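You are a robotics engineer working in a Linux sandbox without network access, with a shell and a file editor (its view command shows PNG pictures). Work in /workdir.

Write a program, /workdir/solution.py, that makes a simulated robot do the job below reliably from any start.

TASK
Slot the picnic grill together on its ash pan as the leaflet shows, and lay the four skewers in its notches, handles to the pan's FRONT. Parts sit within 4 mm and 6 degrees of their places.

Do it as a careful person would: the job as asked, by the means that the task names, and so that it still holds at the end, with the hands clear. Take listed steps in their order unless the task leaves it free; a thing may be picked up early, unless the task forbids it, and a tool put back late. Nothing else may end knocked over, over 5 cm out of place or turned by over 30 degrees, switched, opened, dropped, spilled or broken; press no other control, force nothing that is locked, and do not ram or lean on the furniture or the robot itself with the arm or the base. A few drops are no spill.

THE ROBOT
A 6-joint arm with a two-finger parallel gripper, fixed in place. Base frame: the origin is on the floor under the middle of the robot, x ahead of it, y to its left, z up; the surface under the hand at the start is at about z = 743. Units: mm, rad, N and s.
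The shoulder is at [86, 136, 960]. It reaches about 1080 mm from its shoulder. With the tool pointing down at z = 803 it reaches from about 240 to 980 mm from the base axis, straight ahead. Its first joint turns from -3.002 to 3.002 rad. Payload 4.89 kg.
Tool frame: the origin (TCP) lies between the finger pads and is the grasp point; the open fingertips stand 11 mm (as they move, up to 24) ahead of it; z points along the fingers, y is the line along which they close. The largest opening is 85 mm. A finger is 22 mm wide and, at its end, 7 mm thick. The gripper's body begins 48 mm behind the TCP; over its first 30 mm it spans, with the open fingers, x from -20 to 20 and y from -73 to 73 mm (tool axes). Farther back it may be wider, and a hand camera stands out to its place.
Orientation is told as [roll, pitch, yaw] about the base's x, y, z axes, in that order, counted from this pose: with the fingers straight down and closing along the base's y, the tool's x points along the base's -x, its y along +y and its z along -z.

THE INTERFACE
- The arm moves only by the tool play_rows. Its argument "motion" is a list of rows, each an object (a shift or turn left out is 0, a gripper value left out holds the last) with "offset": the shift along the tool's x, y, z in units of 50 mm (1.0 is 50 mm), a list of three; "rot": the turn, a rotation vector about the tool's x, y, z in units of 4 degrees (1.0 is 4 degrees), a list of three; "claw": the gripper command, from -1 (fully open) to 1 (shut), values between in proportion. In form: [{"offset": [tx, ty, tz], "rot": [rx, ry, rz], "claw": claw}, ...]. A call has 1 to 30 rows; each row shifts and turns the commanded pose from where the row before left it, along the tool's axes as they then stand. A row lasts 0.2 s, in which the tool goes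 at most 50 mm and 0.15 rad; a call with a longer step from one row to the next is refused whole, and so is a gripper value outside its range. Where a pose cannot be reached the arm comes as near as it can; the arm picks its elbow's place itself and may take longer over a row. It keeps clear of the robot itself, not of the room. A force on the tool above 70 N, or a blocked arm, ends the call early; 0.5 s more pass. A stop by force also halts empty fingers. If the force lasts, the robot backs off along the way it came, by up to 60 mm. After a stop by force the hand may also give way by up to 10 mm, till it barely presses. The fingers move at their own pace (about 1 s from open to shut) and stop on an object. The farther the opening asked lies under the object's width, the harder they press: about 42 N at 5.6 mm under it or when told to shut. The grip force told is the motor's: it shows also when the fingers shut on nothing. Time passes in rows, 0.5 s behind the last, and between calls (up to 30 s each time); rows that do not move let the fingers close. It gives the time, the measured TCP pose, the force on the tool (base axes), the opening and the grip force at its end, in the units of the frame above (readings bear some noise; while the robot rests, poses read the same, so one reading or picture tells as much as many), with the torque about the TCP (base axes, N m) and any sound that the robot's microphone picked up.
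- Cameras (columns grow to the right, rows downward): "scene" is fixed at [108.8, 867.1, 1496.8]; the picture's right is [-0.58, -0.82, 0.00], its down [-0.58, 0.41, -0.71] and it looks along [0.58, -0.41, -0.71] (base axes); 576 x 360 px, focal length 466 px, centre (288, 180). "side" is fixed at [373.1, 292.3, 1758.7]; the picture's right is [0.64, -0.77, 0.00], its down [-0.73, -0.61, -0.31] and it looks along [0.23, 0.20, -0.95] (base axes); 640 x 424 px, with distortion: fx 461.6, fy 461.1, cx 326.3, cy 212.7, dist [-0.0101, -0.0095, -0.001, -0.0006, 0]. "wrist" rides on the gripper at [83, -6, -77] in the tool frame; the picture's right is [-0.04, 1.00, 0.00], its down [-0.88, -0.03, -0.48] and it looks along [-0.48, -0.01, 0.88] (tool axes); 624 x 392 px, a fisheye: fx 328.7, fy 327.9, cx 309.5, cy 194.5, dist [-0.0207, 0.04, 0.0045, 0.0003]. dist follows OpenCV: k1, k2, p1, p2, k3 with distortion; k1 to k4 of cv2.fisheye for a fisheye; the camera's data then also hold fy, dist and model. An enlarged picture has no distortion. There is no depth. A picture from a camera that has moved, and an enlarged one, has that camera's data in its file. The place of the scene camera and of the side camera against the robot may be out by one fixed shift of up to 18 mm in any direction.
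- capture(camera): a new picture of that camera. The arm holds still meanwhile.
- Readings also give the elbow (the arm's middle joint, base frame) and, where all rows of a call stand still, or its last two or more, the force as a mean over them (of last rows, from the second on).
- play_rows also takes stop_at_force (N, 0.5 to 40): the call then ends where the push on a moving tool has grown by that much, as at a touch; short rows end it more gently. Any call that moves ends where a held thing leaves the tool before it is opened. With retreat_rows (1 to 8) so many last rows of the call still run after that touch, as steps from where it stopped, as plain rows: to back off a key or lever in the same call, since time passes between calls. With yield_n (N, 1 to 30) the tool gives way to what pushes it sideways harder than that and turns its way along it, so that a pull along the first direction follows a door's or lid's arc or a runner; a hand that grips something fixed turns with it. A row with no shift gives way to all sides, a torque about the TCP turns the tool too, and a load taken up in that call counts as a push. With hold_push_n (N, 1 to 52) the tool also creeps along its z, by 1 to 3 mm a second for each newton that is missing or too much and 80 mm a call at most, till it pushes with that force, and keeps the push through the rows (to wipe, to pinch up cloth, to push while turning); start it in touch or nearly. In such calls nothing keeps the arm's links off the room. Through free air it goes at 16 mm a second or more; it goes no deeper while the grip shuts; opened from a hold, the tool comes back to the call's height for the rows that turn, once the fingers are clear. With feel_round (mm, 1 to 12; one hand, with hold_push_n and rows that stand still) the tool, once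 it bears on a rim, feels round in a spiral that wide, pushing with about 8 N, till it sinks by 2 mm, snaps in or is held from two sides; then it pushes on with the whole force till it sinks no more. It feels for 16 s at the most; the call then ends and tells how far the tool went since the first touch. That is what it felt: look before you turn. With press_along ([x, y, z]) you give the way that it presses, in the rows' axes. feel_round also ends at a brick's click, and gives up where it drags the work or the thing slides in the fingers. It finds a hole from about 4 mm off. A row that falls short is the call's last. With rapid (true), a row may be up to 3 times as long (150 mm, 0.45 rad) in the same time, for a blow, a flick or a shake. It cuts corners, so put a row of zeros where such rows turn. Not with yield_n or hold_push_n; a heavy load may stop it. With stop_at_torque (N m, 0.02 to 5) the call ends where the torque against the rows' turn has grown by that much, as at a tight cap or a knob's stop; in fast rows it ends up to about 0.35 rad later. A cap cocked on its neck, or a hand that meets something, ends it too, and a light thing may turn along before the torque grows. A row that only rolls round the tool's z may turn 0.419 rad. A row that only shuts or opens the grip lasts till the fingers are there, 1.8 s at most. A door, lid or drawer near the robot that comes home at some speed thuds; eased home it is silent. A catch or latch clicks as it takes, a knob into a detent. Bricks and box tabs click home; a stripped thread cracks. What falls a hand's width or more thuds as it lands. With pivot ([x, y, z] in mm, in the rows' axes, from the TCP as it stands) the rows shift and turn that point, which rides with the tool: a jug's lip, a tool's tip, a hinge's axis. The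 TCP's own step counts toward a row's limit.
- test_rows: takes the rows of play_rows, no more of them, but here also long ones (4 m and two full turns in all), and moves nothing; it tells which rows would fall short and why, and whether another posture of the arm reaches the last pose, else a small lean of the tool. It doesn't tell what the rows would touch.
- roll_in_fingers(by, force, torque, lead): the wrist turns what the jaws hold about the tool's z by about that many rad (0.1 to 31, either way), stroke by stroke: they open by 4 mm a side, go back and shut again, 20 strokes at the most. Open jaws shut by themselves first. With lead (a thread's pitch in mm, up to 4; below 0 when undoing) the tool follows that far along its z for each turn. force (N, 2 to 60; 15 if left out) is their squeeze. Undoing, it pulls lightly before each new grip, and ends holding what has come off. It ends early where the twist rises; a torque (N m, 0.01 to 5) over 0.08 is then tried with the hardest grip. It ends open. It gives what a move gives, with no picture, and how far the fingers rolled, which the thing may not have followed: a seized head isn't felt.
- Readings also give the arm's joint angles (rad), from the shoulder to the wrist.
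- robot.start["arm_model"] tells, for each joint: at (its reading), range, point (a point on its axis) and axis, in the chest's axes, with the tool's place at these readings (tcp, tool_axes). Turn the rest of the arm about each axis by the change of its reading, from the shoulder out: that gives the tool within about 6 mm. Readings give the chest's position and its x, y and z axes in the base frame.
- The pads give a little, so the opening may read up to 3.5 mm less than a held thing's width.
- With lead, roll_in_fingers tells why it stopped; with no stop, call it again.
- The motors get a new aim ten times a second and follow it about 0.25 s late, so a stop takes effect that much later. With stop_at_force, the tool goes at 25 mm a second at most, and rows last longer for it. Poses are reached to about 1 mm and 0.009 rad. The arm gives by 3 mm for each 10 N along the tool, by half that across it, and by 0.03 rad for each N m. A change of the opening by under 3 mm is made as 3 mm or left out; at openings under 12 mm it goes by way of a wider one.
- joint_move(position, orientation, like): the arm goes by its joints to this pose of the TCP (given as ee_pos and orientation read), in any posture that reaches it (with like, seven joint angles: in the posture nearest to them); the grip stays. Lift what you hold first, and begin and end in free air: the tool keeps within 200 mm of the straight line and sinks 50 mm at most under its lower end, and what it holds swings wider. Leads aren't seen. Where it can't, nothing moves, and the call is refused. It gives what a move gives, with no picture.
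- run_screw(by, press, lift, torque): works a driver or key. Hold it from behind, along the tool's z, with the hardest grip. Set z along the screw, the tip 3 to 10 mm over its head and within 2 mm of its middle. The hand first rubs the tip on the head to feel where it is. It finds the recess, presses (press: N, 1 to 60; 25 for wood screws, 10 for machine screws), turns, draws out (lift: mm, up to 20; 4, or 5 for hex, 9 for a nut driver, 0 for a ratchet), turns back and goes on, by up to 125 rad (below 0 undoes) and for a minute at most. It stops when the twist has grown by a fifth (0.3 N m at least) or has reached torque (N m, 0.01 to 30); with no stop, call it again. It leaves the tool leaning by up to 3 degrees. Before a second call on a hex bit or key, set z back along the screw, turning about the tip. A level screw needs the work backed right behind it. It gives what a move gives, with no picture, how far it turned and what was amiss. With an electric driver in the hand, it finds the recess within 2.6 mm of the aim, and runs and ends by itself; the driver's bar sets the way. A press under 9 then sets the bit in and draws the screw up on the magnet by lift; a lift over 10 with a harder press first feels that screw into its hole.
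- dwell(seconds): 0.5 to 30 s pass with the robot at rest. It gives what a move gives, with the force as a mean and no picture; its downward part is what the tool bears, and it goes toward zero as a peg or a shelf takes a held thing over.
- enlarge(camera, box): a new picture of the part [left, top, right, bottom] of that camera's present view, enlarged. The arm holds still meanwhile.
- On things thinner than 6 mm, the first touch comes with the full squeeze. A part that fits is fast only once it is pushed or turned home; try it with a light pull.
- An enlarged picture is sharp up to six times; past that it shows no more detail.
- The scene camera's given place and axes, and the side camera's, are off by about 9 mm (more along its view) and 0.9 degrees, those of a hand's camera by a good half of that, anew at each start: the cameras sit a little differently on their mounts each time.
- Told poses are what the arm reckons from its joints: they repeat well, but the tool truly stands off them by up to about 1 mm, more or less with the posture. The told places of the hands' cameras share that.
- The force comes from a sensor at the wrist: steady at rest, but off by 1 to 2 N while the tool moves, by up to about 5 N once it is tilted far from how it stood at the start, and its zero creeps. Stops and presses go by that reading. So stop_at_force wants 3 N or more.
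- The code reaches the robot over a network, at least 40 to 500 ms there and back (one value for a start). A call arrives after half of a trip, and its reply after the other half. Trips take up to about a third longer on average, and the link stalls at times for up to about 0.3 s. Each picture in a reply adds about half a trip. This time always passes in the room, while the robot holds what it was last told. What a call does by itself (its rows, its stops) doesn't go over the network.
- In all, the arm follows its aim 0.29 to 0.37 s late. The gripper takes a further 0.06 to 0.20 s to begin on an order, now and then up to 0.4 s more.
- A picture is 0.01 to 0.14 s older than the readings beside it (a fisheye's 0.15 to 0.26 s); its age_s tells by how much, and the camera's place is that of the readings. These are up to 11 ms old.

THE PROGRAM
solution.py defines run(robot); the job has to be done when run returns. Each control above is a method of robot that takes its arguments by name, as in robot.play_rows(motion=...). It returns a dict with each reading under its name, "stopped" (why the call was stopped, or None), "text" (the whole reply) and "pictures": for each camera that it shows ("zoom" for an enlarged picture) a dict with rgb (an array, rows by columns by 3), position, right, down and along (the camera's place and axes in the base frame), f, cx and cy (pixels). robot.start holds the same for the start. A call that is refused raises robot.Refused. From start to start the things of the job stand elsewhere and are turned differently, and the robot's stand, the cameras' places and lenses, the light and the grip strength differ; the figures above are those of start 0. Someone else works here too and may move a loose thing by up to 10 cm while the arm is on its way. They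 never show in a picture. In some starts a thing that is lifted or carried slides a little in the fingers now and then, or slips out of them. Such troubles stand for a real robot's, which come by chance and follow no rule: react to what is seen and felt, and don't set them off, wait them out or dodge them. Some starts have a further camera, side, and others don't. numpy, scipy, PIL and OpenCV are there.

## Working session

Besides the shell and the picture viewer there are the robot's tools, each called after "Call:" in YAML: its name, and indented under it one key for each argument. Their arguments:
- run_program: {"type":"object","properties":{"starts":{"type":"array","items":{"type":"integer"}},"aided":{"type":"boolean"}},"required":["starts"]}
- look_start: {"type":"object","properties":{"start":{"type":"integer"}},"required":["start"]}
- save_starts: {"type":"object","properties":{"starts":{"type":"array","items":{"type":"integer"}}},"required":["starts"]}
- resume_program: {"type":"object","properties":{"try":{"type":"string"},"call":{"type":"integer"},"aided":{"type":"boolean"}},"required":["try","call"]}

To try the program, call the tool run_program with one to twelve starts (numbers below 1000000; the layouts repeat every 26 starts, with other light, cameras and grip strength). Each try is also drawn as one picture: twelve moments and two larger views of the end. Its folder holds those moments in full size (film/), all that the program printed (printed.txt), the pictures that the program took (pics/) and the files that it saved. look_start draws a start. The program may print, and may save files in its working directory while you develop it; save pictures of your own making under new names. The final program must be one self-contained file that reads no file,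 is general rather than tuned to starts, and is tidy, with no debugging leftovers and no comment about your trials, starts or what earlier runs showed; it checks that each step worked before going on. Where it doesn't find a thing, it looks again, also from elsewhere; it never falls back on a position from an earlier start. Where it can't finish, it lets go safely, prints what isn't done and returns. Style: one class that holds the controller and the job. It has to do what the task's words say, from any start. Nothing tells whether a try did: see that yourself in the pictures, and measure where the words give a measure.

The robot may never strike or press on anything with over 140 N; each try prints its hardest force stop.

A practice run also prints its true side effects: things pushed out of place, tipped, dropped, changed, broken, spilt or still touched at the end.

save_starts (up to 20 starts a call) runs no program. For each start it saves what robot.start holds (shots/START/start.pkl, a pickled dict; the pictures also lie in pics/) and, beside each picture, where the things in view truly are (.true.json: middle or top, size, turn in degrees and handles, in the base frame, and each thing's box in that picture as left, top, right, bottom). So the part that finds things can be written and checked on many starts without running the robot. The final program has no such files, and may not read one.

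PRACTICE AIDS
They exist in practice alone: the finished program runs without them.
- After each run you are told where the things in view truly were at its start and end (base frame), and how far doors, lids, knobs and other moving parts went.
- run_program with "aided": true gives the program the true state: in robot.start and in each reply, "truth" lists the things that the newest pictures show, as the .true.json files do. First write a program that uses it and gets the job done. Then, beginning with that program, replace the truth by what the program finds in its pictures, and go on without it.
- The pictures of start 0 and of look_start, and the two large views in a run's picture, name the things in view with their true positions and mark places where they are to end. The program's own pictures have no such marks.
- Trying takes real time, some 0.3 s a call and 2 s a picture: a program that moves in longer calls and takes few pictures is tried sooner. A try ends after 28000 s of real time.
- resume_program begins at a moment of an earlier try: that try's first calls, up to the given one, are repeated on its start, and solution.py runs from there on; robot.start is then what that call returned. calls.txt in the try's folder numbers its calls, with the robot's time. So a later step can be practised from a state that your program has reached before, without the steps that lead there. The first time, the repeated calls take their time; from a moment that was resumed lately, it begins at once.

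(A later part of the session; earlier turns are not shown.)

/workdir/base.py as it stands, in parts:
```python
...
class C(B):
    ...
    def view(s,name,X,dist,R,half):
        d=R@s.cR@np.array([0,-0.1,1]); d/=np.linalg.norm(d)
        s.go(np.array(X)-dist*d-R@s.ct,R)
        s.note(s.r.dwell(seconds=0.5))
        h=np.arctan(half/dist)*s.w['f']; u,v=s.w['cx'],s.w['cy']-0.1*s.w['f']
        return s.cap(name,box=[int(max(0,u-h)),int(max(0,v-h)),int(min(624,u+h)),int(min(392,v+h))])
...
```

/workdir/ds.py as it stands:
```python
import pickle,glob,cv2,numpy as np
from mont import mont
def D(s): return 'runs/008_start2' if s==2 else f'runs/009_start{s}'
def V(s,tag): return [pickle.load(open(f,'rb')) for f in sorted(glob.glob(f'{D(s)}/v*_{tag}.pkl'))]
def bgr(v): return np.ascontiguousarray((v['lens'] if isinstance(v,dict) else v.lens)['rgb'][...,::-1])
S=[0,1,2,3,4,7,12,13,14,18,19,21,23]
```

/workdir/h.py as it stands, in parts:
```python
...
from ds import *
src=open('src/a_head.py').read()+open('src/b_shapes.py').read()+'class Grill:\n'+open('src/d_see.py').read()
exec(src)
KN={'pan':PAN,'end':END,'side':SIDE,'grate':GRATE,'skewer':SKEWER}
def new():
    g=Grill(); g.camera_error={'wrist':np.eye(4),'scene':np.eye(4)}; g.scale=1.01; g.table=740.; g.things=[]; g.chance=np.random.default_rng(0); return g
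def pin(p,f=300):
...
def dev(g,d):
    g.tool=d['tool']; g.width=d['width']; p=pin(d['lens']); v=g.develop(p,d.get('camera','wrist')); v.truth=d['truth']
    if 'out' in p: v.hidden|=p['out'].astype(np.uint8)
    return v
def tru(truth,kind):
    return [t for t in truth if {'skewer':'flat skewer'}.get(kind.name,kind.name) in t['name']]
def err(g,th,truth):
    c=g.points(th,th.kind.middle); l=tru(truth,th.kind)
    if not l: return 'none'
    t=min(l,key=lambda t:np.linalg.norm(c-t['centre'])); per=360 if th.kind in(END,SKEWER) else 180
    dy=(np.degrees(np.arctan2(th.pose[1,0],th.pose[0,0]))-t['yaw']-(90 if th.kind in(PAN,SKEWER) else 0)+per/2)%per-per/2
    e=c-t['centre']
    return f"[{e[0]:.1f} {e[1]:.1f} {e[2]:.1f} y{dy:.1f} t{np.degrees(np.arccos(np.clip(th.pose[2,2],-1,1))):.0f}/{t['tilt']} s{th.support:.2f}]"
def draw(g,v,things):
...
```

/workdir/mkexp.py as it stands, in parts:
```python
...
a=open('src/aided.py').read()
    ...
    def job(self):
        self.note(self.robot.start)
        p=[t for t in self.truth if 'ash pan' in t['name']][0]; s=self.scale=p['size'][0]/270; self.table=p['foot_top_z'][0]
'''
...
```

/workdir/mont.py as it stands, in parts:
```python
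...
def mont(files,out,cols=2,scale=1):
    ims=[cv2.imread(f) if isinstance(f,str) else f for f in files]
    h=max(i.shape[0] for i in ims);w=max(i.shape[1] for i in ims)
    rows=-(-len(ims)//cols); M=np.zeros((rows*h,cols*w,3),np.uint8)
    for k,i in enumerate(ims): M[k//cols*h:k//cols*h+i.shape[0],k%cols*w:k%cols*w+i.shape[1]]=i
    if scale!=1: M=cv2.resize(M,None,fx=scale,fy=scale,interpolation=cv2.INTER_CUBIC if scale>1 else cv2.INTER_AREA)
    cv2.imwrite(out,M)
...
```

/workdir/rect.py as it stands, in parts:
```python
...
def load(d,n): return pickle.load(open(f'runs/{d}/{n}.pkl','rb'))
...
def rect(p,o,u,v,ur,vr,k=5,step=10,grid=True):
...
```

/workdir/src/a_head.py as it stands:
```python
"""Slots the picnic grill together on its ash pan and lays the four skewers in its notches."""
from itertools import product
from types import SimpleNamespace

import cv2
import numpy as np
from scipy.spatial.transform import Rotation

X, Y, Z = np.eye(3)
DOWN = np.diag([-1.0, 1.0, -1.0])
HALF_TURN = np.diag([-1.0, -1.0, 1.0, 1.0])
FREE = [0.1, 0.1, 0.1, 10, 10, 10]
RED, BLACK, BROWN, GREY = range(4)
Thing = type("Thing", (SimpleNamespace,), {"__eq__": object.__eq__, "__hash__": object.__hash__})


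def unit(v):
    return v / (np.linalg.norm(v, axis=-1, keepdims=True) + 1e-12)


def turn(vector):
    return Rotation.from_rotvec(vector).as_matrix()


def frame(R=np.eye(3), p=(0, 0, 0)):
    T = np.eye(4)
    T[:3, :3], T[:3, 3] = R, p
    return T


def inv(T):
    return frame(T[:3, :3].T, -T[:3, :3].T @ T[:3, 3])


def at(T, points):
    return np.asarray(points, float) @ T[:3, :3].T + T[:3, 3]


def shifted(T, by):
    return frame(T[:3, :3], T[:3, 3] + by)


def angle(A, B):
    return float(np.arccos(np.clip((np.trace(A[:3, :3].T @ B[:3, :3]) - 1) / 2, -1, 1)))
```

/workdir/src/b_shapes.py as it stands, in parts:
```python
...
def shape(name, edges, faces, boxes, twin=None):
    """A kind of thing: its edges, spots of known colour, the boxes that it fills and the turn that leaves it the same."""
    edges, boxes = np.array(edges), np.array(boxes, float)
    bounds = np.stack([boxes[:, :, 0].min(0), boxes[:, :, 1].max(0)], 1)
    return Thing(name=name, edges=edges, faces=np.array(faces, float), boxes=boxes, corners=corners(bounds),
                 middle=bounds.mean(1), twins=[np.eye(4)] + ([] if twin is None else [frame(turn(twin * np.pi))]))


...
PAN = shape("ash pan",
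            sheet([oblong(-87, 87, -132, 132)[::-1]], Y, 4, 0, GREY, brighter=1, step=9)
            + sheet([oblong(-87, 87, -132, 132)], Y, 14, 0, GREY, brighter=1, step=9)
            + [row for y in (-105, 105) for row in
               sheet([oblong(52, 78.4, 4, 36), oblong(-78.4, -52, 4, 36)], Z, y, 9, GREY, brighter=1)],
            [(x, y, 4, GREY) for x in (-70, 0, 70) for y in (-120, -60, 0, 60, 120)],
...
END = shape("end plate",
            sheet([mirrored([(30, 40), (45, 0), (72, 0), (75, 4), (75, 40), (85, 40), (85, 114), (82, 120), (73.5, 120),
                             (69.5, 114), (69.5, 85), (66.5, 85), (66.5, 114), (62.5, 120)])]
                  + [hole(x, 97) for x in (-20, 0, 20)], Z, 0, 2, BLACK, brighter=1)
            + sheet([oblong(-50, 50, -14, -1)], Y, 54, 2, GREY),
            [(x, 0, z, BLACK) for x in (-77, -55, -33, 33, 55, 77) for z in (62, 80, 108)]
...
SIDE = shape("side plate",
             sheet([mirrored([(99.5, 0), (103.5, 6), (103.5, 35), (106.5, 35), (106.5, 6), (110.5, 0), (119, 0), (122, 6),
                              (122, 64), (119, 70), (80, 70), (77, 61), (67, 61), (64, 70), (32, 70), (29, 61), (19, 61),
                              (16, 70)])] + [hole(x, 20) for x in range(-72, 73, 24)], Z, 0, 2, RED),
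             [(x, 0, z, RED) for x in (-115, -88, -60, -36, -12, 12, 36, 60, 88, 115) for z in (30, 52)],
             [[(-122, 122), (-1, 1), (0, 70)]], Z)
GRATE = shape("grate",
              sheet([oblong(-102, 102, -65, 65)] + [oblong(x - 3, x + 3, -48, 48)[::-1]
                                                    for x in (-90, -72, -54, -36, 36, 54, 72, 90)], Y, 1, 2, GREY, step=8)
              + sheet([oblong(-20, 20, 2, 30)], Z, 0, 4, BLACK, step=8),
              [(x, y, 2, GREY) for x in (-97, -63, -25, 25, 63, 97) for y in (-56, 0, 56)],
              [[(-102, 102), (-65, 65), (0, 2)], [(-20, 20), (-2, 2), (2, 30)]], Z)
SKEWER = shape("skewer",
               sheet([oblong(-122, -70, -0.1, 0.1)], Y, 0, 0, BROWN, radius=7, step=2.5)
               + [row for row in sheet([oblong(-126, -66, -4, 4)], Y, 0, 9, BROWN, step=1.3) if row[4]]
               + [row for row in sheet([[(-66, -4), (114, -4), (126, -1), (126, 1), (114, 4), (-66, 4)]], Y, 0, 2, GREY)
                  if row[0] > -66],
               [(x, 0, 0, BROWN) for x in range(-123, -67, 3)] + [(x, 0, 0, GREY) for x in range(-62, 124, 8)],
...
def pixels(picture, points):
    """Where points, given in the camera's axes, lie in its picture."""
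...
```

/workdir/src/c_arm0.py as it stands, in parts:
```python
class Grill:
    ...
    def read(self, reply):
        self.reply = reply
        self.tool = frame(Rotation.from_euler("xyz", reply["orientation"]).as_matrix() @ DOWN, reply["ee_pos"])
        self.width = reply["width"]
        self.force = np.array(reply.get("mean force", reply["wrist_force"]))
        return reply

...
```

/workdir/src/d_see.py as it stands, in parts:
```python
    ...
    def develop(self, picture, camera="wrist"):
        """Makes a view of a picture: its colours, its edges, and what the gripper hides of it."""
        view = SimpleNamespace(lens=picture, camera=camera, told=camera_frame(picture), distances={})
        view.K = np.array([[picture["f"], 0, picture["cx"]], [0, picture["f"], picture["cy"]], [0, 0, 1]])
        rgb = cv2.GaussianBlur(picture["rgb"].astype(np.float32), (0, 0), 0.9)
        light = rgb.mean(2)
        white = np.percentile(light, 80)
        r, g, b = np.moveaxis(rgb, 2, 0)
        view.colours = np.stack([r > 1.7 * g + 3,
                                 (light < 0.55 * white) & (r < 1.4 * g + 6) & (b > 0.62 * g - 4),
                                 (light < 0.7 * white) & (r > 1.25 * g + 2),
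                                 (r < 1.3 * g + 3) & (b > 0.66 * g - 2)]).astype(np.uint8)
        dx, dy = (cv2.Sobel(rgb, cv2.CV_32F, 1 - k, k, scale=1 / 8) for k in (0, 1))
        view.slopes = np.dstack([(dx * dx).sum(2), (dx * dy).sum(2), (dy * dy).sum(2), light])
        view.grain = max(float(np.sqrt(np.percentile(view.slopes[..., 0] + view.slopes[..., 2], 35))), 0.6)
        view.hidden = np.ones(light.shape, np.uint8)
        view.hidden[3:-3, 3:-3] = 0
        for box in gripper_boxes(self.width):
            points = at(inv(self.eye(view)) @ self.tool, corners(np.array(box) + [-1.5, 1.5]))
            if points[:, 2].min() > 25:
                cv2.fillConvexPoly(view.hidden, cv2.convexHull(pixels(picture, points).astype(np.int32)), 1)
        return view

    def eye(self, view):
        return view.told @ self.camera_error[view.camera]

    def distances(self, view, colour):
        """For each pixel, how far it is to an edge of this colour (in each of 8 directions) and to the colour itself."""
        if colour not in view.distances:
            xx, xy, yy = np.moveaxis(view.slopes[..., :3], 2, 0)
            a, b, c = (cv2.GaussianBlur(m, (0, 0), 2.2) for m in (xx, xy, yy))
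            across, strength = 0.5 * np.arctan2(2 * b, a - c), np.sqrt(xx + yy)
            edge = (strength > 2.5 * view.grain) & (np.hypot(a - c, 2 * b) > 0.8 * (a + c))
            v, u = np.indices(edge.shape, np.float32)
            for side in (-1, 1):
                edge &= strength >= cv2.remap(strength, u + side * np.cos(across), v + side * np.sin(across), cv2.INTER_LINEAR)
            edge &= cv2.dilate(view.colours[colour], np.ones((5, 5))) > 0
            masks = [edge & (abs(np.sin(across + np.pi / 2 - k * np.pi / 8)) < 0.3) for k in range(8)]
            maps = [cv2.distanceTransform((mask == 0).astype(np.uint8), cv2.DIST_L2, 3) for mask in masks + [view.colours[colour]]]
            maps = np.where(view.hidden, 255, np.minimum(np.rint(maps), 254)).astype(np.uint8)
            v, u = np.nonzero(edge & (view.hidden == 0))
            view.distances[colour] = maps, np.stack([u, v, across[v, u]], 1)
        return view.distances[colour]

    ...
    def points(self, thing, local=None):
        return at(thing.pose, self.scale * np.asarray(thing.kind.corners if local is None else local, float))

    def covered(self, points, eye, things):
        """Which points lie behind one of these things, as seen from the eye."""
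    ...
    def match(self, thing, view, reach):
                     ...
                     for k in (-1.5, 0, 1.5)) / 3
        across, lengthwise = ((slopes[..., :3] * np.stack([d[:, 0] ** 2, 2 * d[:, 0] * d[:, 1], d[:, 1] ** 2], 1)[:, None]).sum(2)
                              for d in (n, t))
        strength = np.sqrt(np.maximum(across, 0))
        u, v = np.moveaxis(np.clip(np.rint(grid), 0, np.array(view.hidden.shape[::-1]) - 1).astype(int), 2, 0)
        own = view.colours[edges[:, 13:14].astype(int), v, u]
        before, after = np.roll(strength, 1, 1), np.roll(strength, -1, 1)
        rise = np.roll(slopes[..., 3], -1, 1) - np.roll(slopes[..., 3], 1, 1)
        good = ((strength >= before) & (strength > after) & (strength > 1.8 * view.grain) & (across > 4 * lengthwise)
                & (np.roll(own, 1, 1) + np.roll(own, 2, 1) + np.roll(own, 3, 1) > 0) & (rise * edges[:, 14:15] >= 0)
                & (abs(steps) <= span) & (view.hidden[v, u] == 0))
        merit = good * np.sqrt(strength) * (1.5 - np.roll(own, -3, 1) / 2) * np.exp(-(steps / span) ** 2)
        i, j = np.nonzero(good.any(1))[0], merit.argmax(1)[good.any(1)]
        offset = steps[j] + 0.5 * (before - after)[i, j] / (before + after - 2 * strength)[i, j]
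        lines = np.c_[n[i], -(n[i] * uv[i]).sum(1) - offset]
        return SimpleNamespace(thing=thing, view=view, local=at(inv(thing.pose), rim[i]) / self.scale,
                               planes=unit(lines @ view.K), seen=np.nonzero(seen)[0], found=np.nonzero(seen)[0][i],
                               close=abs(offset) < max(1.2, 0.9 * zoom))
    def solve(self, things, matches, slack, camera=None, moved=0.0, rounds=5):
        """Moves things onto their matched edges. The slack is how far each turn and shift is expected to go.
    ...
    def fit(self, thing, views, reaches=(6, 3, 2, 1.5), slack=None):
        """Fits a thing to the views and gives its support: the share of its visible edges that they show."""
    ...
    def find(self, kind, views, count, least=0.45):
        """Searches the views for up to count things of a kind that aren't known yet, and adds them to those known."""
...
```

```bash
cd /workdir; cat > t3.py <<'E'
from h import *
ims=[]
for s,tag,i in ((21,'over',0),(23,'over',2),(0,'rack',0),(12,'rack',2)):
    g=new(); g.camera_error,g.scale,g.table=pickle.load(open(f'pics/cal{s}.pkl','rb'))
    v=dev(g,V(s,tag)[i]); a=draw(g,v,[]); b=np.zeros_like(a)
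    b[v.colours[GREY]>0]=(110,110,110); b[v.colours[BROWN]>0]=(0,110,160); b[v.colours[RED]>0]=(0,0,230); b[v.colours[BLACK]>0]=(160,0,0)
    e=g.distances(v,GREY)[1]; b[e[:,1].astype(int),e[:,0].astype(int)]=255
    ims+=[a,b]; print(v.grain)
mont(ims,'pics/a.png',4,.75)
E
python t3.py
```

```text
0.8216573596000671
0.8609737157821655
1.4409985542297363
0.8134663701057434
```

View /workdir/pics/a.png

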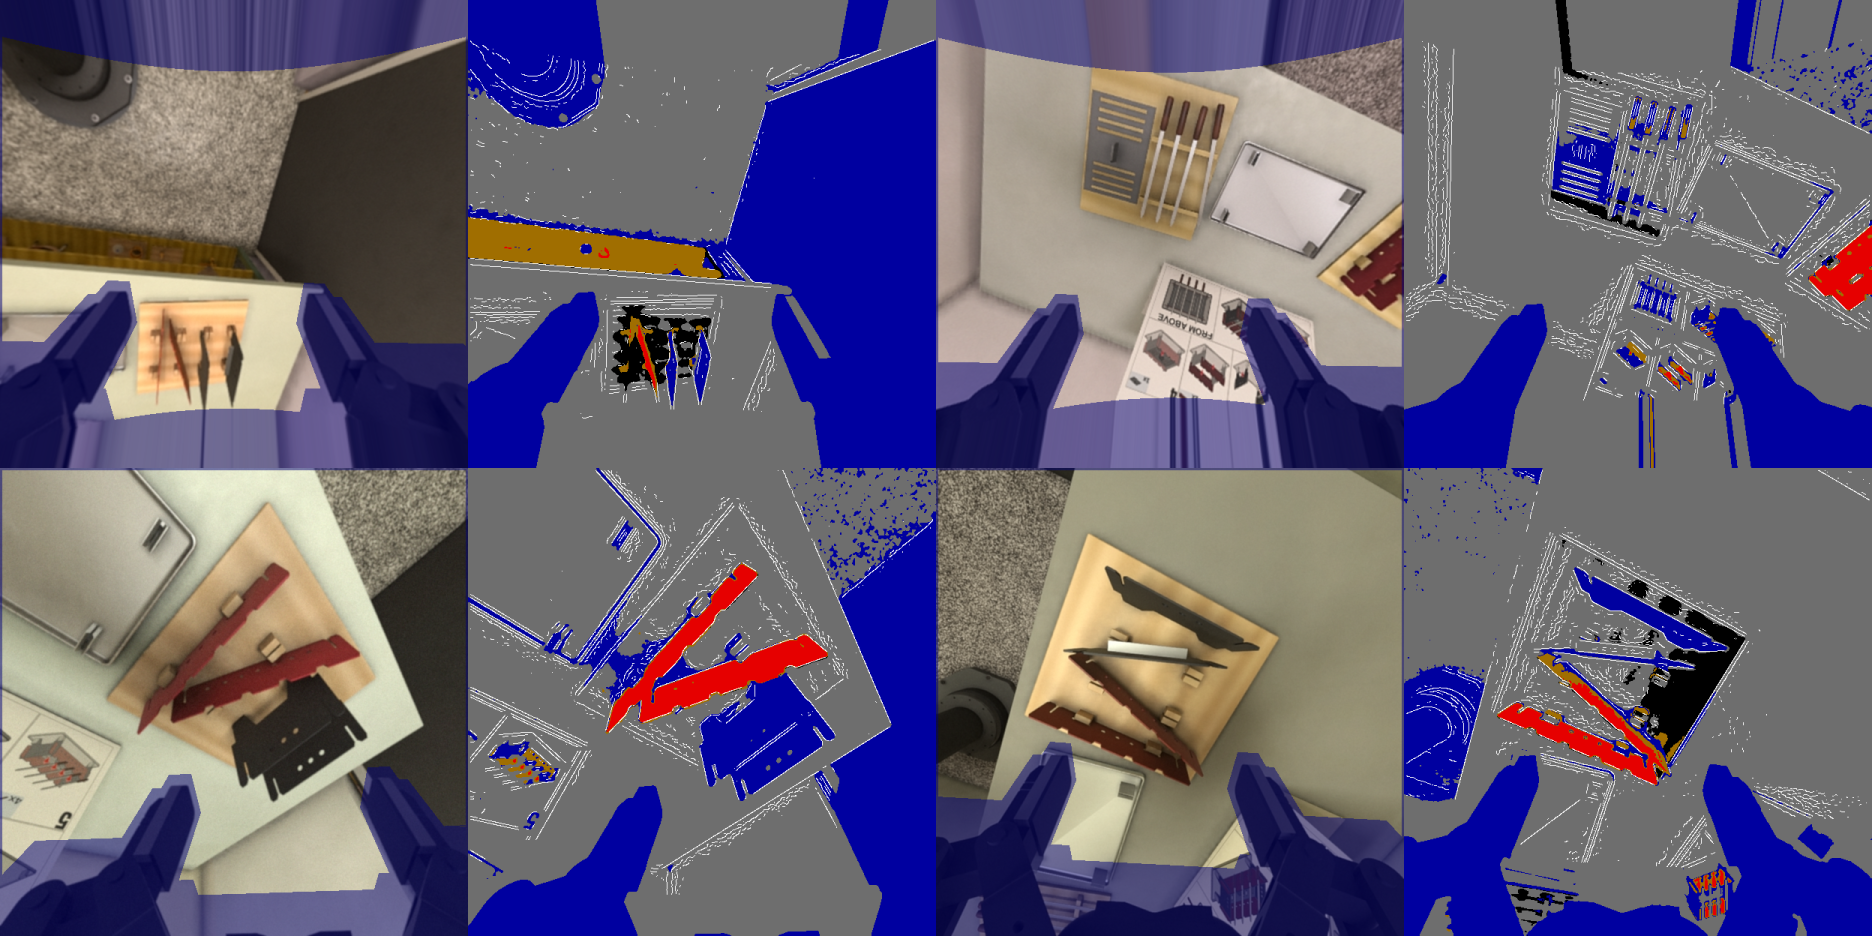

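```bash
cd /workdir; cat >> h.py <<'E'
def tpose(g,t,kind):
    R=turn(Z*np.radians(t['yaw']+(90 if kind in(PAN,SKEWER) else 0))); return frame(R,t['centre']-R@kind.middle*g.scale)
def world(g,truth): g.things=[Thing(kind=k,pose=tpose(g,t,k),tilt=t['tilt']) for k in KN.values() for t in tru(truth,k)]; return g.things
def cal(s):
    g=new(); g.camera_error,g.scale,g.table=pickle.load(open(f'pics/cal{s}.pkl','rb')); return g
E
cat > t4.py <<'E'
from h import *
from collections import defaultdict
for s in S:
    g=cal(s); C=defaultdict(list)
    for d in V(s,'cal')+V(s,'rack')+V(s,'end_pre')[:2]:
        v=dev(g,d); rgb=cv2.GaussianBlur(v.lens['rgb'].astype(np.float32),(0,0),.9); white=np.percentile(rgb.mean(2),80)
        for th in world(g,d['truth']):
            F=th.kind.faces
            if th.kind is GRATE: F=np.vstack([F,[(x,y,0,9) for x in(-113,113) for y in(-40,0,40)]])
            P=g.points(th,F[:,:3]); ok=~g.covered(P,g.eye(v)[:3,3],g.things); uv=np.clip(pixels(v.lens,at(inv(g.eye(v)),P)),0,623).astype(int); ok&=v.hidden[uv[:,1],uv[:,0]]==0
            if th.kind in(END,SIDE): ok&=abs(unit(P-g.eye(v)[:3,3])@th.pose[:3,1])>.25
            for c,p in zip(F[ok,3],uv[ok]): C[th.kind.name[:3]+str(int(c))].append([*rgb[p[1],p[0]],white])
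    o=''
    for k in('gra3','gra9','end1','sid0','ske2','ske3'):
        a=np.array(C[k]); q=lambda x,f='%.2f':'-'.join(f%y for y in np.percentile(x,[15,85])).replace('0.','.')
        o+=f" {k} {q(a[:,0]/(a[:,1]+1))} {np.median(a[:,2]/(a[:,1]+1)):.2f} L{q(a[:,:3].mean(1)/a[:,3])}"
    print(s,o)
E
python t4.py
```

```text
0  gra3 1.00-1.02 0.90 L.45-.70 gra9 1.11-1.18 0.65 L.75-1.13 end1 1.03-1.16 0.82 L.17-.23 sid0 2.13-2.88 0.78 L.18-.35 ske2 1.17-1.31 0.68 L.23-.53 ske3 1.00-1.03 0.87 L.80-1.47
1  gra3 1.00-1.02 0.96 L.58-.87 gra9 1.11-1.16 0.60 L.82-1.26 end1 1.04-1.12 0.83 L.19-.29 sid0 2.23-2.79 0.56 L.23-.40 ske2 1.30-1.50 0.72 L.31-.58 ske3 1.01-1.03 0.92 L.96-1.48
2  gra3 1.11-1.13 0.88 L.56-.85 gra9 1.25-1.31 0.56 L.86-1.16 end1 1.15-1.22 0.66 L.16-.22 sid0 2.24-2.94 0.09 L.23-.30 ske2 1.39-1.59 0.57 L.30-.64 ske3 1.10-1.13 0.81 L1.02-1.42
3  gra3 1.15-1.18 0.94 L.44-.63 gra9 1.36-1.44 0.67 L.65-.96 end1 1.18-1.27 0.75 L.15-.20 sid0 2.21-2.84 0.39 L.19-.31 ske2 1.41-1.64 0.64 L.24-.61 ske3 1.03-1.18 0.89 L.87-1.59
4  gra3 1.03-1.05 0.84 L.49-.72 gra9 1.22-1.26 0.67 L.87-1.15 end1 1.04-1.13 0.74 L.17-.26 sid0 1.96-2.41 0.47 L.21-.34 ske2 1.27-1.42 0.59 L.25-.47 ske3 1.01-1.06 0.83 L.79-1.36
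7  gra3 1.09-1.11 0.95 L.45-.66 gra9 1.22-1.27 0.76 L.84-1.20 end1 1.13-1.24 0.80 L.15-.20 sid0 1.98-2.49 0.58 L.22-.32 ske2 1.40-1.59 0.76 L.24-.45 ske3 1.10-1.17 0.90 L.77-1.18
12  gra3 1.01-1.02 0.84 L.54-.80 gra9 1.13-1.15 0.63 L.81-1.08 end1 1.03-1.11 0.75 L.17-.25 sid0 1.82-2.27 0.57 L.23-.35 ske2 1.25-1.41 0.67 L.31-.64 ske3 1.00-1.05 0.85 L1.03-1.87
13  gra3 1.11-1.14 0.94 L.47-.70 gra9 1.24-1.36 0.69 L.84-1.13 end1 1.14-1.20 0.80 L.17-.23 sid0 1.95-2.39 0.38 L.23-.33 ske2 1.28-1.50 0.79 L.47-.73 ske3 1.10-1.33 0.79 L.16-1.15
14  gra3 .96-.98 0.92 L.52-.77 gra9 1.08-1.15 0.64 L.67-1.08 end1 .99-1.07 0.83 L.20-.31 sid0 2.36-3.03 0.80 L.24-.39 ske2 1.26-1.49 0.75 L.26-.54 ske3 .97-1.05 0.87 L.79-1.34
18  gra3 1.10-1.12 0.92 L.44-.65 gra9 1.24-1.29 0.59 L.73-1.05 end1 1.16-1.29 0.76 L.14-.21 sid0 2.40-3.24 0.42 L.22-.31 ske2 1.47-1.73 0.63 L.21-.46 ske3 1.11-1.23 0.86 L.74-1.18
19  gra3 1.01-1.03 0.86 L.50-.68 gra9 1.12-1.19 0.62 L.69-1.04 end1 1.03-1.11 0.72 L.16-.20 sid0 1.83-2.31 0.44 L.22-.30 ske2 1.28-1.46 0.68 L.27-.61 ske3 1.00-1.06 0.83 L.89-1.57
21  gra3 1.07-1.09 0.85 L.42-.57 gra9 1.22-1.30 0.60 L.70-1.10 end1 1.12-1.21 0.68 L.14-.19 sid0 2.06-2.66 0.26 L.15-.29 ske2 1.33-1.52 0.69 L.27-.49 ske3 1.06-1.11 0.84 L.70-1.38
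23  gra3 1.08-1.10 0.97 L.54-.72 gra9 1.20-1.28 0.65 L.63-1.00 end1 1.13-1.24 0.87 L.16-.24 sid0 2.37-2.91 0.87 L.22-.29 ske2 1.40-1.58 0.79 L.24-.47 ske3 1.07-1.14 0.94 L.81-1.47
```

```bash
cd /workdir; python - <<'E'
a=open('src/d_see.py').read()
i=a.index('        r, g, b = np.moveaxis(rgb, 2, 0)'); j=a.index('        dx, dy = (cv2')
a=a[:i]+'''        r, g, b = np.moveaxis(rgb / self.tint[camera], 2, 0)
        view.colours = np.stack([r > 1.55 * g + 2,
                                 (light < 0.45 * white) & (r < 1.35 * g + 4),
                                 (light < 0.7 * white) & (r > 1.14 * g) & (r < 1.9 * g),
                                 (r < 1.15 * g + 2) & (b > 0.8 * g - 4)]).astype(np.uint8)
'''+a[j:]
a=a.replace("35))), 0.6)","35))), 1.0)")
a=a.replace("edge = (strength > 2.5 * view.grain) & (np.hypot(a - c, 2 * b) > 0.8 * (a + c))","edge = (strength > 3 * view.grain) & (strength ** 2 > 1.25 * (a + c)) & (np.hypot(a - c, 2 * b) > 0.7 * (a + c))")
a=a.replace("""            edge &= cv2.dilate(view.colours[colour], np.ones((5, 5))) > 0
""","""            border = cv2.MORPH_GRADIENT if colour in (RED, BLACK) else cv2.MORPH_DILATE
            edge &= cv2.morphologyEx(view.colours[colour], border, np.ones((5, 5))) > 0
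""")
a=a.replace("""        good = ((strength >= before) & (strength > after) & (strength > 1.8 * view.grain) & (across > 4 * lengthwise)
""","""        good = ((strength >= before) & (strength > after) & (across > 4 * lengthwise)
                & (strength > np.where(edges[:, 13:14] == GREY, 2.2, 4) * view.grain)
""")
open('src/d_see.py','w').write(a)
h=open('h.py').read().replace("g.scale=1.01;","g.tint={'wrist':np.array([1.06,1,.9]),'scene':np.array([1.06,1,.9])}; g.scale=1.01;").replace("g.camera_error,g.scale,g.table=pickle","g.camera_error,g.scale,g.table,g.tint=pickle"); open('h.py','w').write(h)
E
cat > t2.py <<'E'
from h import *
import sys
ims=[]
for s in (S if len(sys.argv)<2 else map(int,sys.argv[1:])):
    g=new(); t0=time.time(); ds=V(s,'over'); T=sum([d['truth'] for d in ds],[])
    o=[err(g,t,T) for t in g.find(GRATE,[dev(g,d) for d in ds],1,.1)]
    cs=[dev(g,d) for d in V(s,'cal')]; ms=[]; gr=None
    for v in cs:
        g.things=[]
        for t in g.find(GRATE,[v],1):
            gr=gr or t
            if t.pose[:3,0]@gr.pose[:3,0]<0: t.pose=t.pose@HALF_TURN
            o.append(round(g.fit(t,[v]),2)); t.matches[0].thing=gr; ms+=t.matches
    g.things=[gr]; g.solve([gr],ms,FREE,'wrist',rounds=25); g.fit(gr,cs,())
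    g.table=gr.pose[2,3]-9*g.scale
    uv=pixels(cs[0].lens,at(inv(g.eye(cs[0])),g.points(gr,GRATE.faces[:,:3]))).astype(int); c=np.median(cs[0].lens['rgb'][uv[:,1],uv[:,0]]/cs[0].lens['rgb'][uv[:,1],uv[:,0],1:2],0); g.tint['wrist']=c
    print(s,*o,err(g,gr,T),round(g.scale,3),round(tru(T,PAN)[0]['size'][0]/270,3),round(g.table-tru(T,PAN)[0]['foot_top_z'][0],1))
    pickle.dump((g.camera_error,g.scale,g.table,g.tint),open(f'pics/cal{s}.pkl','wb'))
E
cat > t5.py <<'E'
from h import *
import sys
ims=[]
for s in (S if len(sys.argv)<2 else map(int,sys.argv[1:])):
    g=cal(s); t0=time.time(); print(s,end='')
    for tag,ks in (('pan',[(PAN,1)]),('rack',[(SIDE,2),(END,2)])):
        vs=[dev(g,d) for d in V(s,tag)]; T=sum([v.truth for v in vs],[])
        for k,n in ks:
            f=g.find(k,vs,n,.2)
        for t in g.things:
            if t.kind in dict(ks): g.fit(t,vs,(3,2,1.5)); print('',t.kind.name[0]+err(g,t,T),end='')
        ims+=[draw(g,v,g.things) for v in vs[:2]]
    print('',round(time.time()-t0))
mont(ims[:6],'pics/a.png',3)
E
python t2.py; python t5.py
```

```text
0 [-12.8 -10.9 7.9 y0.8 t1/1 s0.63] 0.8 0.86 0.87 0.84 [-0.6 -0.2 0.7 y0.2 t1/1 s0.87] 1.047 1.048 -0.4
1 [-0.6 -0.3 -12.3 y-0.0 t3/0 s0.84] 0.91 0.91 0.92 0.89 [-0.3 -0.5 -0.5 y-0.4 t0/0 s0.94] 0.98 0.981 -0.0
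2 [3.9 0.5 -6.9 y0.5 t3/0 s0.73] 0.91 0.9 0.91 0.89 [-0.5 -1.0 -0.5 y0.2 t0/0 s0.94] 1.02 1.015 -1.0
3 [12.9 -22.0 -20.7 y0.2 t1/0 s0.58] 0.92 0.92 0.91 0.89 [-1.2 -0.0 -0.4 y-0.3 t0/0 s0.95] 0.952 0.948 0.8
4 [-2.2 2.8 18.0 y-0.2 t2/1 s0.65] 0.87 0.87 0.87 0.83 [0.4 -0.0 0.2 y-0.1 t1/1 s0.88] 1.065 1.063 0.6
7 [8.1 4.4 -8.7 y0.1 t3/0 s0.71] 0.93 0.92 0.92 0.91 [-0.6 1.3 -0.2 y0.0 t0/0 s0.95] 1.026 1.026 0.2
12 [-3.7 -8.5 8.2 y-1.0 t2/0 s0.62] 0.91 0.88 0.92 0.89 [0.2 -0.6 0.8 y-0.2 t0/0 s0.94] 1.046 1.044 0.7
13 [2.2 -3.7 -8.3 y0.1 t3/0 s0.66] 0.9 0.9 0.91 0.89 [-0.3 0.7 -0.8 y0.5 t0/0 s0.93] 0.998 1.007 -0.7
14 [5.2 -5.0 -5.2 y-0.1 t3/0 s0.65] 0.88 0.9 0.88 0.88 [0.1 0.5 0.1 y1.1 t0/0 s0.92] 1.034 1.03 -0.8
18 [-4.6 -6.4 12.8 y-0.7 t1/0 s0.85] 0.9 0.9 0.92 0.89 [0.3 0.7 0.9 y-0.2 t0/0 s0.94] 1.028 1.026 -0.8
19 [2.6 -2.4 -2.5 y0.2 t0/0 s0.88] 0.91 0.89 0.92 0.89 [-0.5 -0.3 -0.7 y0.4 t0/0 s0.94] 0.996 0.993 -0.6
21 [-8.4 11.4 -3.5 y1.2 t3/0 s0.84] 0.93 0.92 0.92 0.92 [0.0 0.2 -0.5 y0.6 t0/0 s0.96] 1.006 1.007 -0.7
23 [7.2 -8.5 -18.7 y0.2 t0/0 s0.89] 0.92 0.9 0.92 0.9 [0.9 0.6 -0.1 y0.1 t0/0 s0.95] 0.972 0.967 -0.4
0 a[-0.5 -6.0 18.0 y-0.9 t1/0 s0.40] s[-0.7 -0.4 -1.8 y0.3 t0/0 s0.59] s[-0.5 -0.1 -1.5 y-0.6 t0/0 s0.51] e[-0.5 -0.2 -0.7 y0.4 t4/5 s0.65] e[-0.7 0.3 -0.1 y0.3 t4/5 s0.53] 3
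1 a[-0.4 0.7 -0.7 y-0.4 t0/0 s0.47] s[-0.3 0.4 -0.6 y-0.6 t0/0 s0.75] s[-0.7 1.0 -0.6 y-0.2 t0/0 s0.64] e[-0.0 0.7 -1.3 y-0.1 t2/1 s0.64] e[0.3 0.3 -0.9 y-0.0 t2/1 s0.71] 2
2 a[-183.5 25.3 -1.5 y0.3 t0/0 s0.44] s[0.2 -0.7 -1.9 y-0.2 t0/0 s0.67] s[0.8 -0.7 -1.9 y-0.2 t0/0 s0.61] e[0.6 -0.5 -1.4 y-0.2 t1/1 s0.65] e[1.2 -0.2 -1.5 y-0.1 t1/1 s0.74] 2
3 a[-1.1 0.8 -0.1 y-0.7 t2/0 s0.44] s[-1.0 -1.2 0.4 y-0.1 t0/0 s0.75] s[-0.5 -1.0 -0.1 y0.4 t0/0 s0.60] e[-0.6 -0.7 -1.7 y0.4 t1/1 s0.67] e[0.2 0.1 -1.0 y0.4 t1/1 s0.75] 3
4 a[-0.3 -0.9 -0.4 y-0.4 t0/0 s0.55] s[-0.4 0.2 -0.6 y-0.8 t1/0 s0.58] s[0.1 -0.2 0.1 y-0.5 t0/0 s0.54] e[0.1 -0.3 0.1 y-0.5 t1/1 s0.62] e[0.6 -0.3 0.0 y-0.5 t2/1 s0.71] 2
7 a[-183.9 -1.6 -8.7 y-0.1 t0/0 s0.38] s[-0.7 -0.0 -1.0 y0.6 t0/0 s0.59] s[2.2 -7.4 -0.4 y0.7 t15/0 s0.31] e[-1.2 0.0 -0.2 y0.7 t2/1 s0.73] e[-1.2 -0.1 0.6 y0.7 t1/1 s0.58] 2
12 a[-0.3 -0.9 16.5 y0.7 t0/0 s0.38] s[0.4 -0.7 -0.4 y0.2 t0/0 s0.60] s[0.6 -0.6 -0.7 y0.2 t0/0 s0.54] e[0.0 -0.3 -1.2 y0.2 t6/6 s0.62] e[31.7 475.6 10.8 y84.3 t1/6 s0.57] 2
13 a[-1.1 -0.4 0.6 y-0.2 t0/0 s0.45] s[0.2 1.4 -1.6 y0.3 t0/0 s0.58] s[-0.5 1.1 -1.6 y-0.7 t1/0 s0.54] e[0.4 -0.6 -0.8 y0.3 t2/1 s0.72] e[0.5 0.3 -0.9 y0.3 t1/1 s0.60] 2
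14 a[-177.9 -34.0 4.7 y1.2 t2/0 s0.40] s[1.3 -0.1 -0.7 y1.2 t0/0 s0.67] s[0.0 0.6 -0.9 y1.1 t0/0 s0.65] e[-0.8 0.1 -0.8 y1.2 t1/1 s0.72] e[-1.9 0.5 -1.0 y1.2 t1/1 s0.77] 2
18 a[2.4 3.5 -9.1 y-0.5 t1/0 s0.37] s[0.3 0.4 -0.6 y-0.3 t0/0 s0.65] s[0.4 0.7 -0.7 y-0.3 t0/0 s0.64] e[0.8 0.1 1.0 y-0.3 t1/1 s0.64] e[-0.1 0.4 0.9 y-0.2 t2/1 s0.74] 2
19 a[-3.8 2.6 2.9 y-0.3 t0/0 s0.48] s[0.0 0.9 -0.5 y-0.3 t0/0 s0.69] s[-0.7 0.1 -0.4 y-0.3 t0/0 s0.54] e[-0.5 0.1 -0.7 y0.7 t1/1 s0.61] e[-1.1 0.7 -0.7 y0.8 t2/2 s0.71] 3
21 a[-0.6 -0.5 -1.4 y0.2 t1/0 s0.59] s[0.4 -0.4 -2.1 y-0.1 t0/0 s0.58] s[0.6 -0.2 -2.2 y0.7 t0/0 s0.59] e[0.9 0.2 -1.9 y0.2 t2/1 s0.75] e[0.5 0.1 -0.8 y-0.2 t2/2 s0.64] 3
23 a[-1.9 5.0 2.7 y-0.2 t2/0 s0.44] s[0.3 1.3 -1.6 y-0.1 t0/0 s0.65] s[0.1 1.3 -1.4 y-0.0 t0/0 s0.62] e[0.9 1.5 -1.3 y-0.0 t1/1 s0.63] e[0.9 1.7 -1.1 y0.1 t2/1 s0.75] 3
```

View /workdir/pics/a.png

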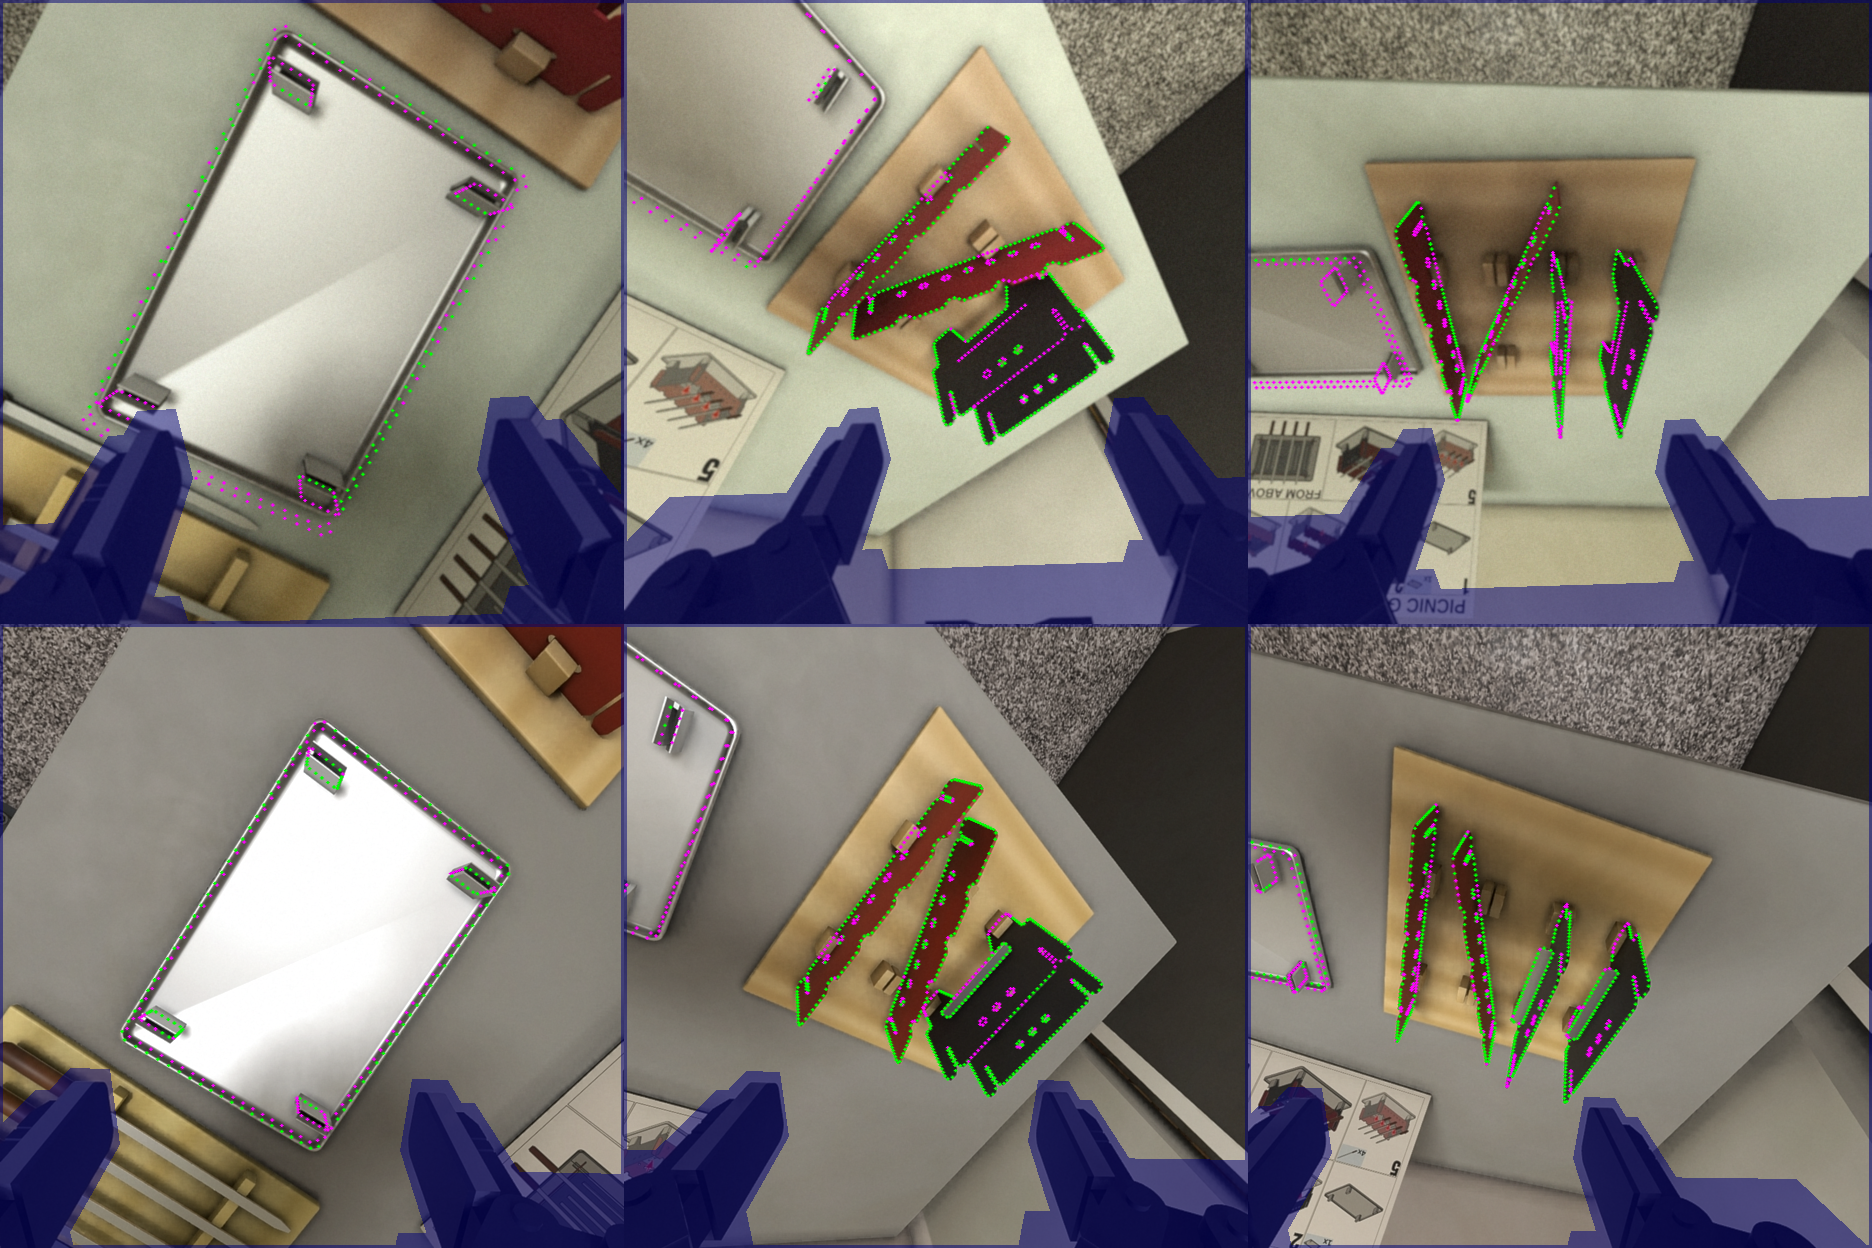

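```bash
cd /workdir; cat > t6.py <<'E'
from h import *
import matplotlib; matplotlib.use('Agg'); import matplotlib.pyplot as plt
fig,ax=plt.subplots(2,3,figsize=(16,8))
for s in S:
    g=cal(s); d=V(s,'pan')[0]; v=dev(g,d); pan=[t for t in world(g,d['truth']) if t.kind is PAN][0]; pan.pose[2,3]=g.table+.3
    def prof(P):
        uv=pixels(v.lens,at(inv(g.eye(v)),g.points(pan,P.reshape(-1,3)))).reshape(*P.shape[:2],2).astype(np.float32); return cv2.remap(v.lens['rgb'].mean(2).astype(np.float32),uv,None,1).mean(0)
    w=np.arange(-14,8,.1); a=np.linspace(-20,20,9)
    for j,z in enumerate((4,14)):
        for i,(n,t,h) in enumerate(((X,Y,90),(-X,Y,90),(Y,X,135))):
            ax[j,i].plot(h+w,prof(a[:,None,None]*t+(h+w)[None,:,None]*n+z*Z),lw=.8); ax[j,i].grid(True)
plt.tight_layout(); plt.savefig('pics/a.png',dpi=80)
E
python t6.py 2>&1 | tail -1
```

```text
ModuleNotFoundError: No module named 'matplotlib'
```

```bash
cd /workdir; cat > t6.py <<'E'
from h import *
rows=[]
for s in S:
    g=cal(s); d=V(s,'pan')[0]; v=dev(g,d); pan=[t for t in world(g,d['truth']) if t.kind is PAN][0]; pan.pose[2,3]=g.table+.3
    def prof(P):
        uv=pixels(v.lens,at(inv(g.eye(v)),g.points(pan,P.reshape(-1,3)))).reshape(*P.shape[:2],2).astype(np.float32); return cv2.remap(v.lens['rgb'].mean(2).astype(np.float32),uv,None,1).mean(0)
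    w=np.arange(-14,8,.1); a=np.linspace(-20,20,9); o=[]
    for n,t,h in((X,Y,90),(Y,X,135)):
        r=[]
        for k in(1,-1):
            p=prof(a[:,None,None]*t+(h+w)[None,:,None]*n*k+4*Z); q=prof(a[:,None,None]*t+(h+w)[None,:,None]*n*k+14*Z)
            dp=np.convolve(np.gradient(p),np.ones(7),'same'); dq=np.convolve(np.gradient(q),np.ones(7),'same'); i=dq[:135].argmax()
            r.append([h+w[dp[:140].argmin()],h+w[i],h+w[i+dq[i:i+40].argmin()]])
        o+=list(np.mean(r,0))
    rows.append(o)
print(np.round(rows,1))
s=1; g=cal(s); d=V(s,'pan')[0]; v=dev(g,d); pan=[t for t in world(g,d['truth']) if t.kind is PAN][0]
from rect import rect
ims=[]
for s in (1,18,19):
  g=cal(s)
  for tag in('pan',):
    d=V(s,tag)[0]; v=dev(g,d); pan=[t for t in world(g,d['truth']) if t.kind is PAN][0]; e=g.eye(v); p=dict(v.lens,position=e[:3,3],right=e[:3,0],down=e[:3,1],along=e[:3,2]); R=pan.pose[:3,:3]*g.scale
    ims.append(rect(p,g.points(pan,[0,0,4]),R[:,0],R[:,1],(-105,-35),(85,150),k=7,step=10))
for s in (1,18,19):
    g=cal(s);d=V(s,'front')[0]; v=dev(g,d); pan=[t for t in world(g,d['truth']) if t.kind is PAN][0]; e=g.eye(v); p=dict(v.lens,position=e[:3,3],right=e[:3,0],down=e[:3,1],along=e[:3,2]); R=pan.pose[:3,:3]*g.scale
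    ims.append(rect(p,g.points(pan,[-90,0,0]),-R[:,1],R[:,2],(-35,35),(-8,25),k=7,step=10))
cv2.imwrite('pics/a.png',np.vstack([np.hstack(ims[:3]),np.hstack(ims[3:])]))
E
python t6.py
```

```text
[[ 84.3  86.9  88.7 129.7 131.6 133.3]
 [ 83.9  87.   88.5 129.2 131.7 133.1]
 [ 84.   87.3  88.4 129.4 132.  133.2]
 [ 87.1  87.1  88.1 128.8 131.5 132.7]
 [ 84.3  87.   88.8 129.1 131.7 133.4]
 [ 84.4  87.3  88.9 129.8 132.1 133.9]
 [ 84.   86.9  88.5 129.4 131.7 133.2]
 [ 84.3  87.4  88.8 129.7 132.2 133.6]
 [ 84.1  87.4  88.5 129.4 132.  133.3]
 [ 84.2  87.2  88.7 129.7 131.9 133.6]
 [ 84.   86.8  88.4 129.2 131.3 133.1]
 [ 84.3  87.1  88.8 129.6 132.  133.8]
 [ 84.   87.1  88.5 129.2 131.8 133.2]]
```

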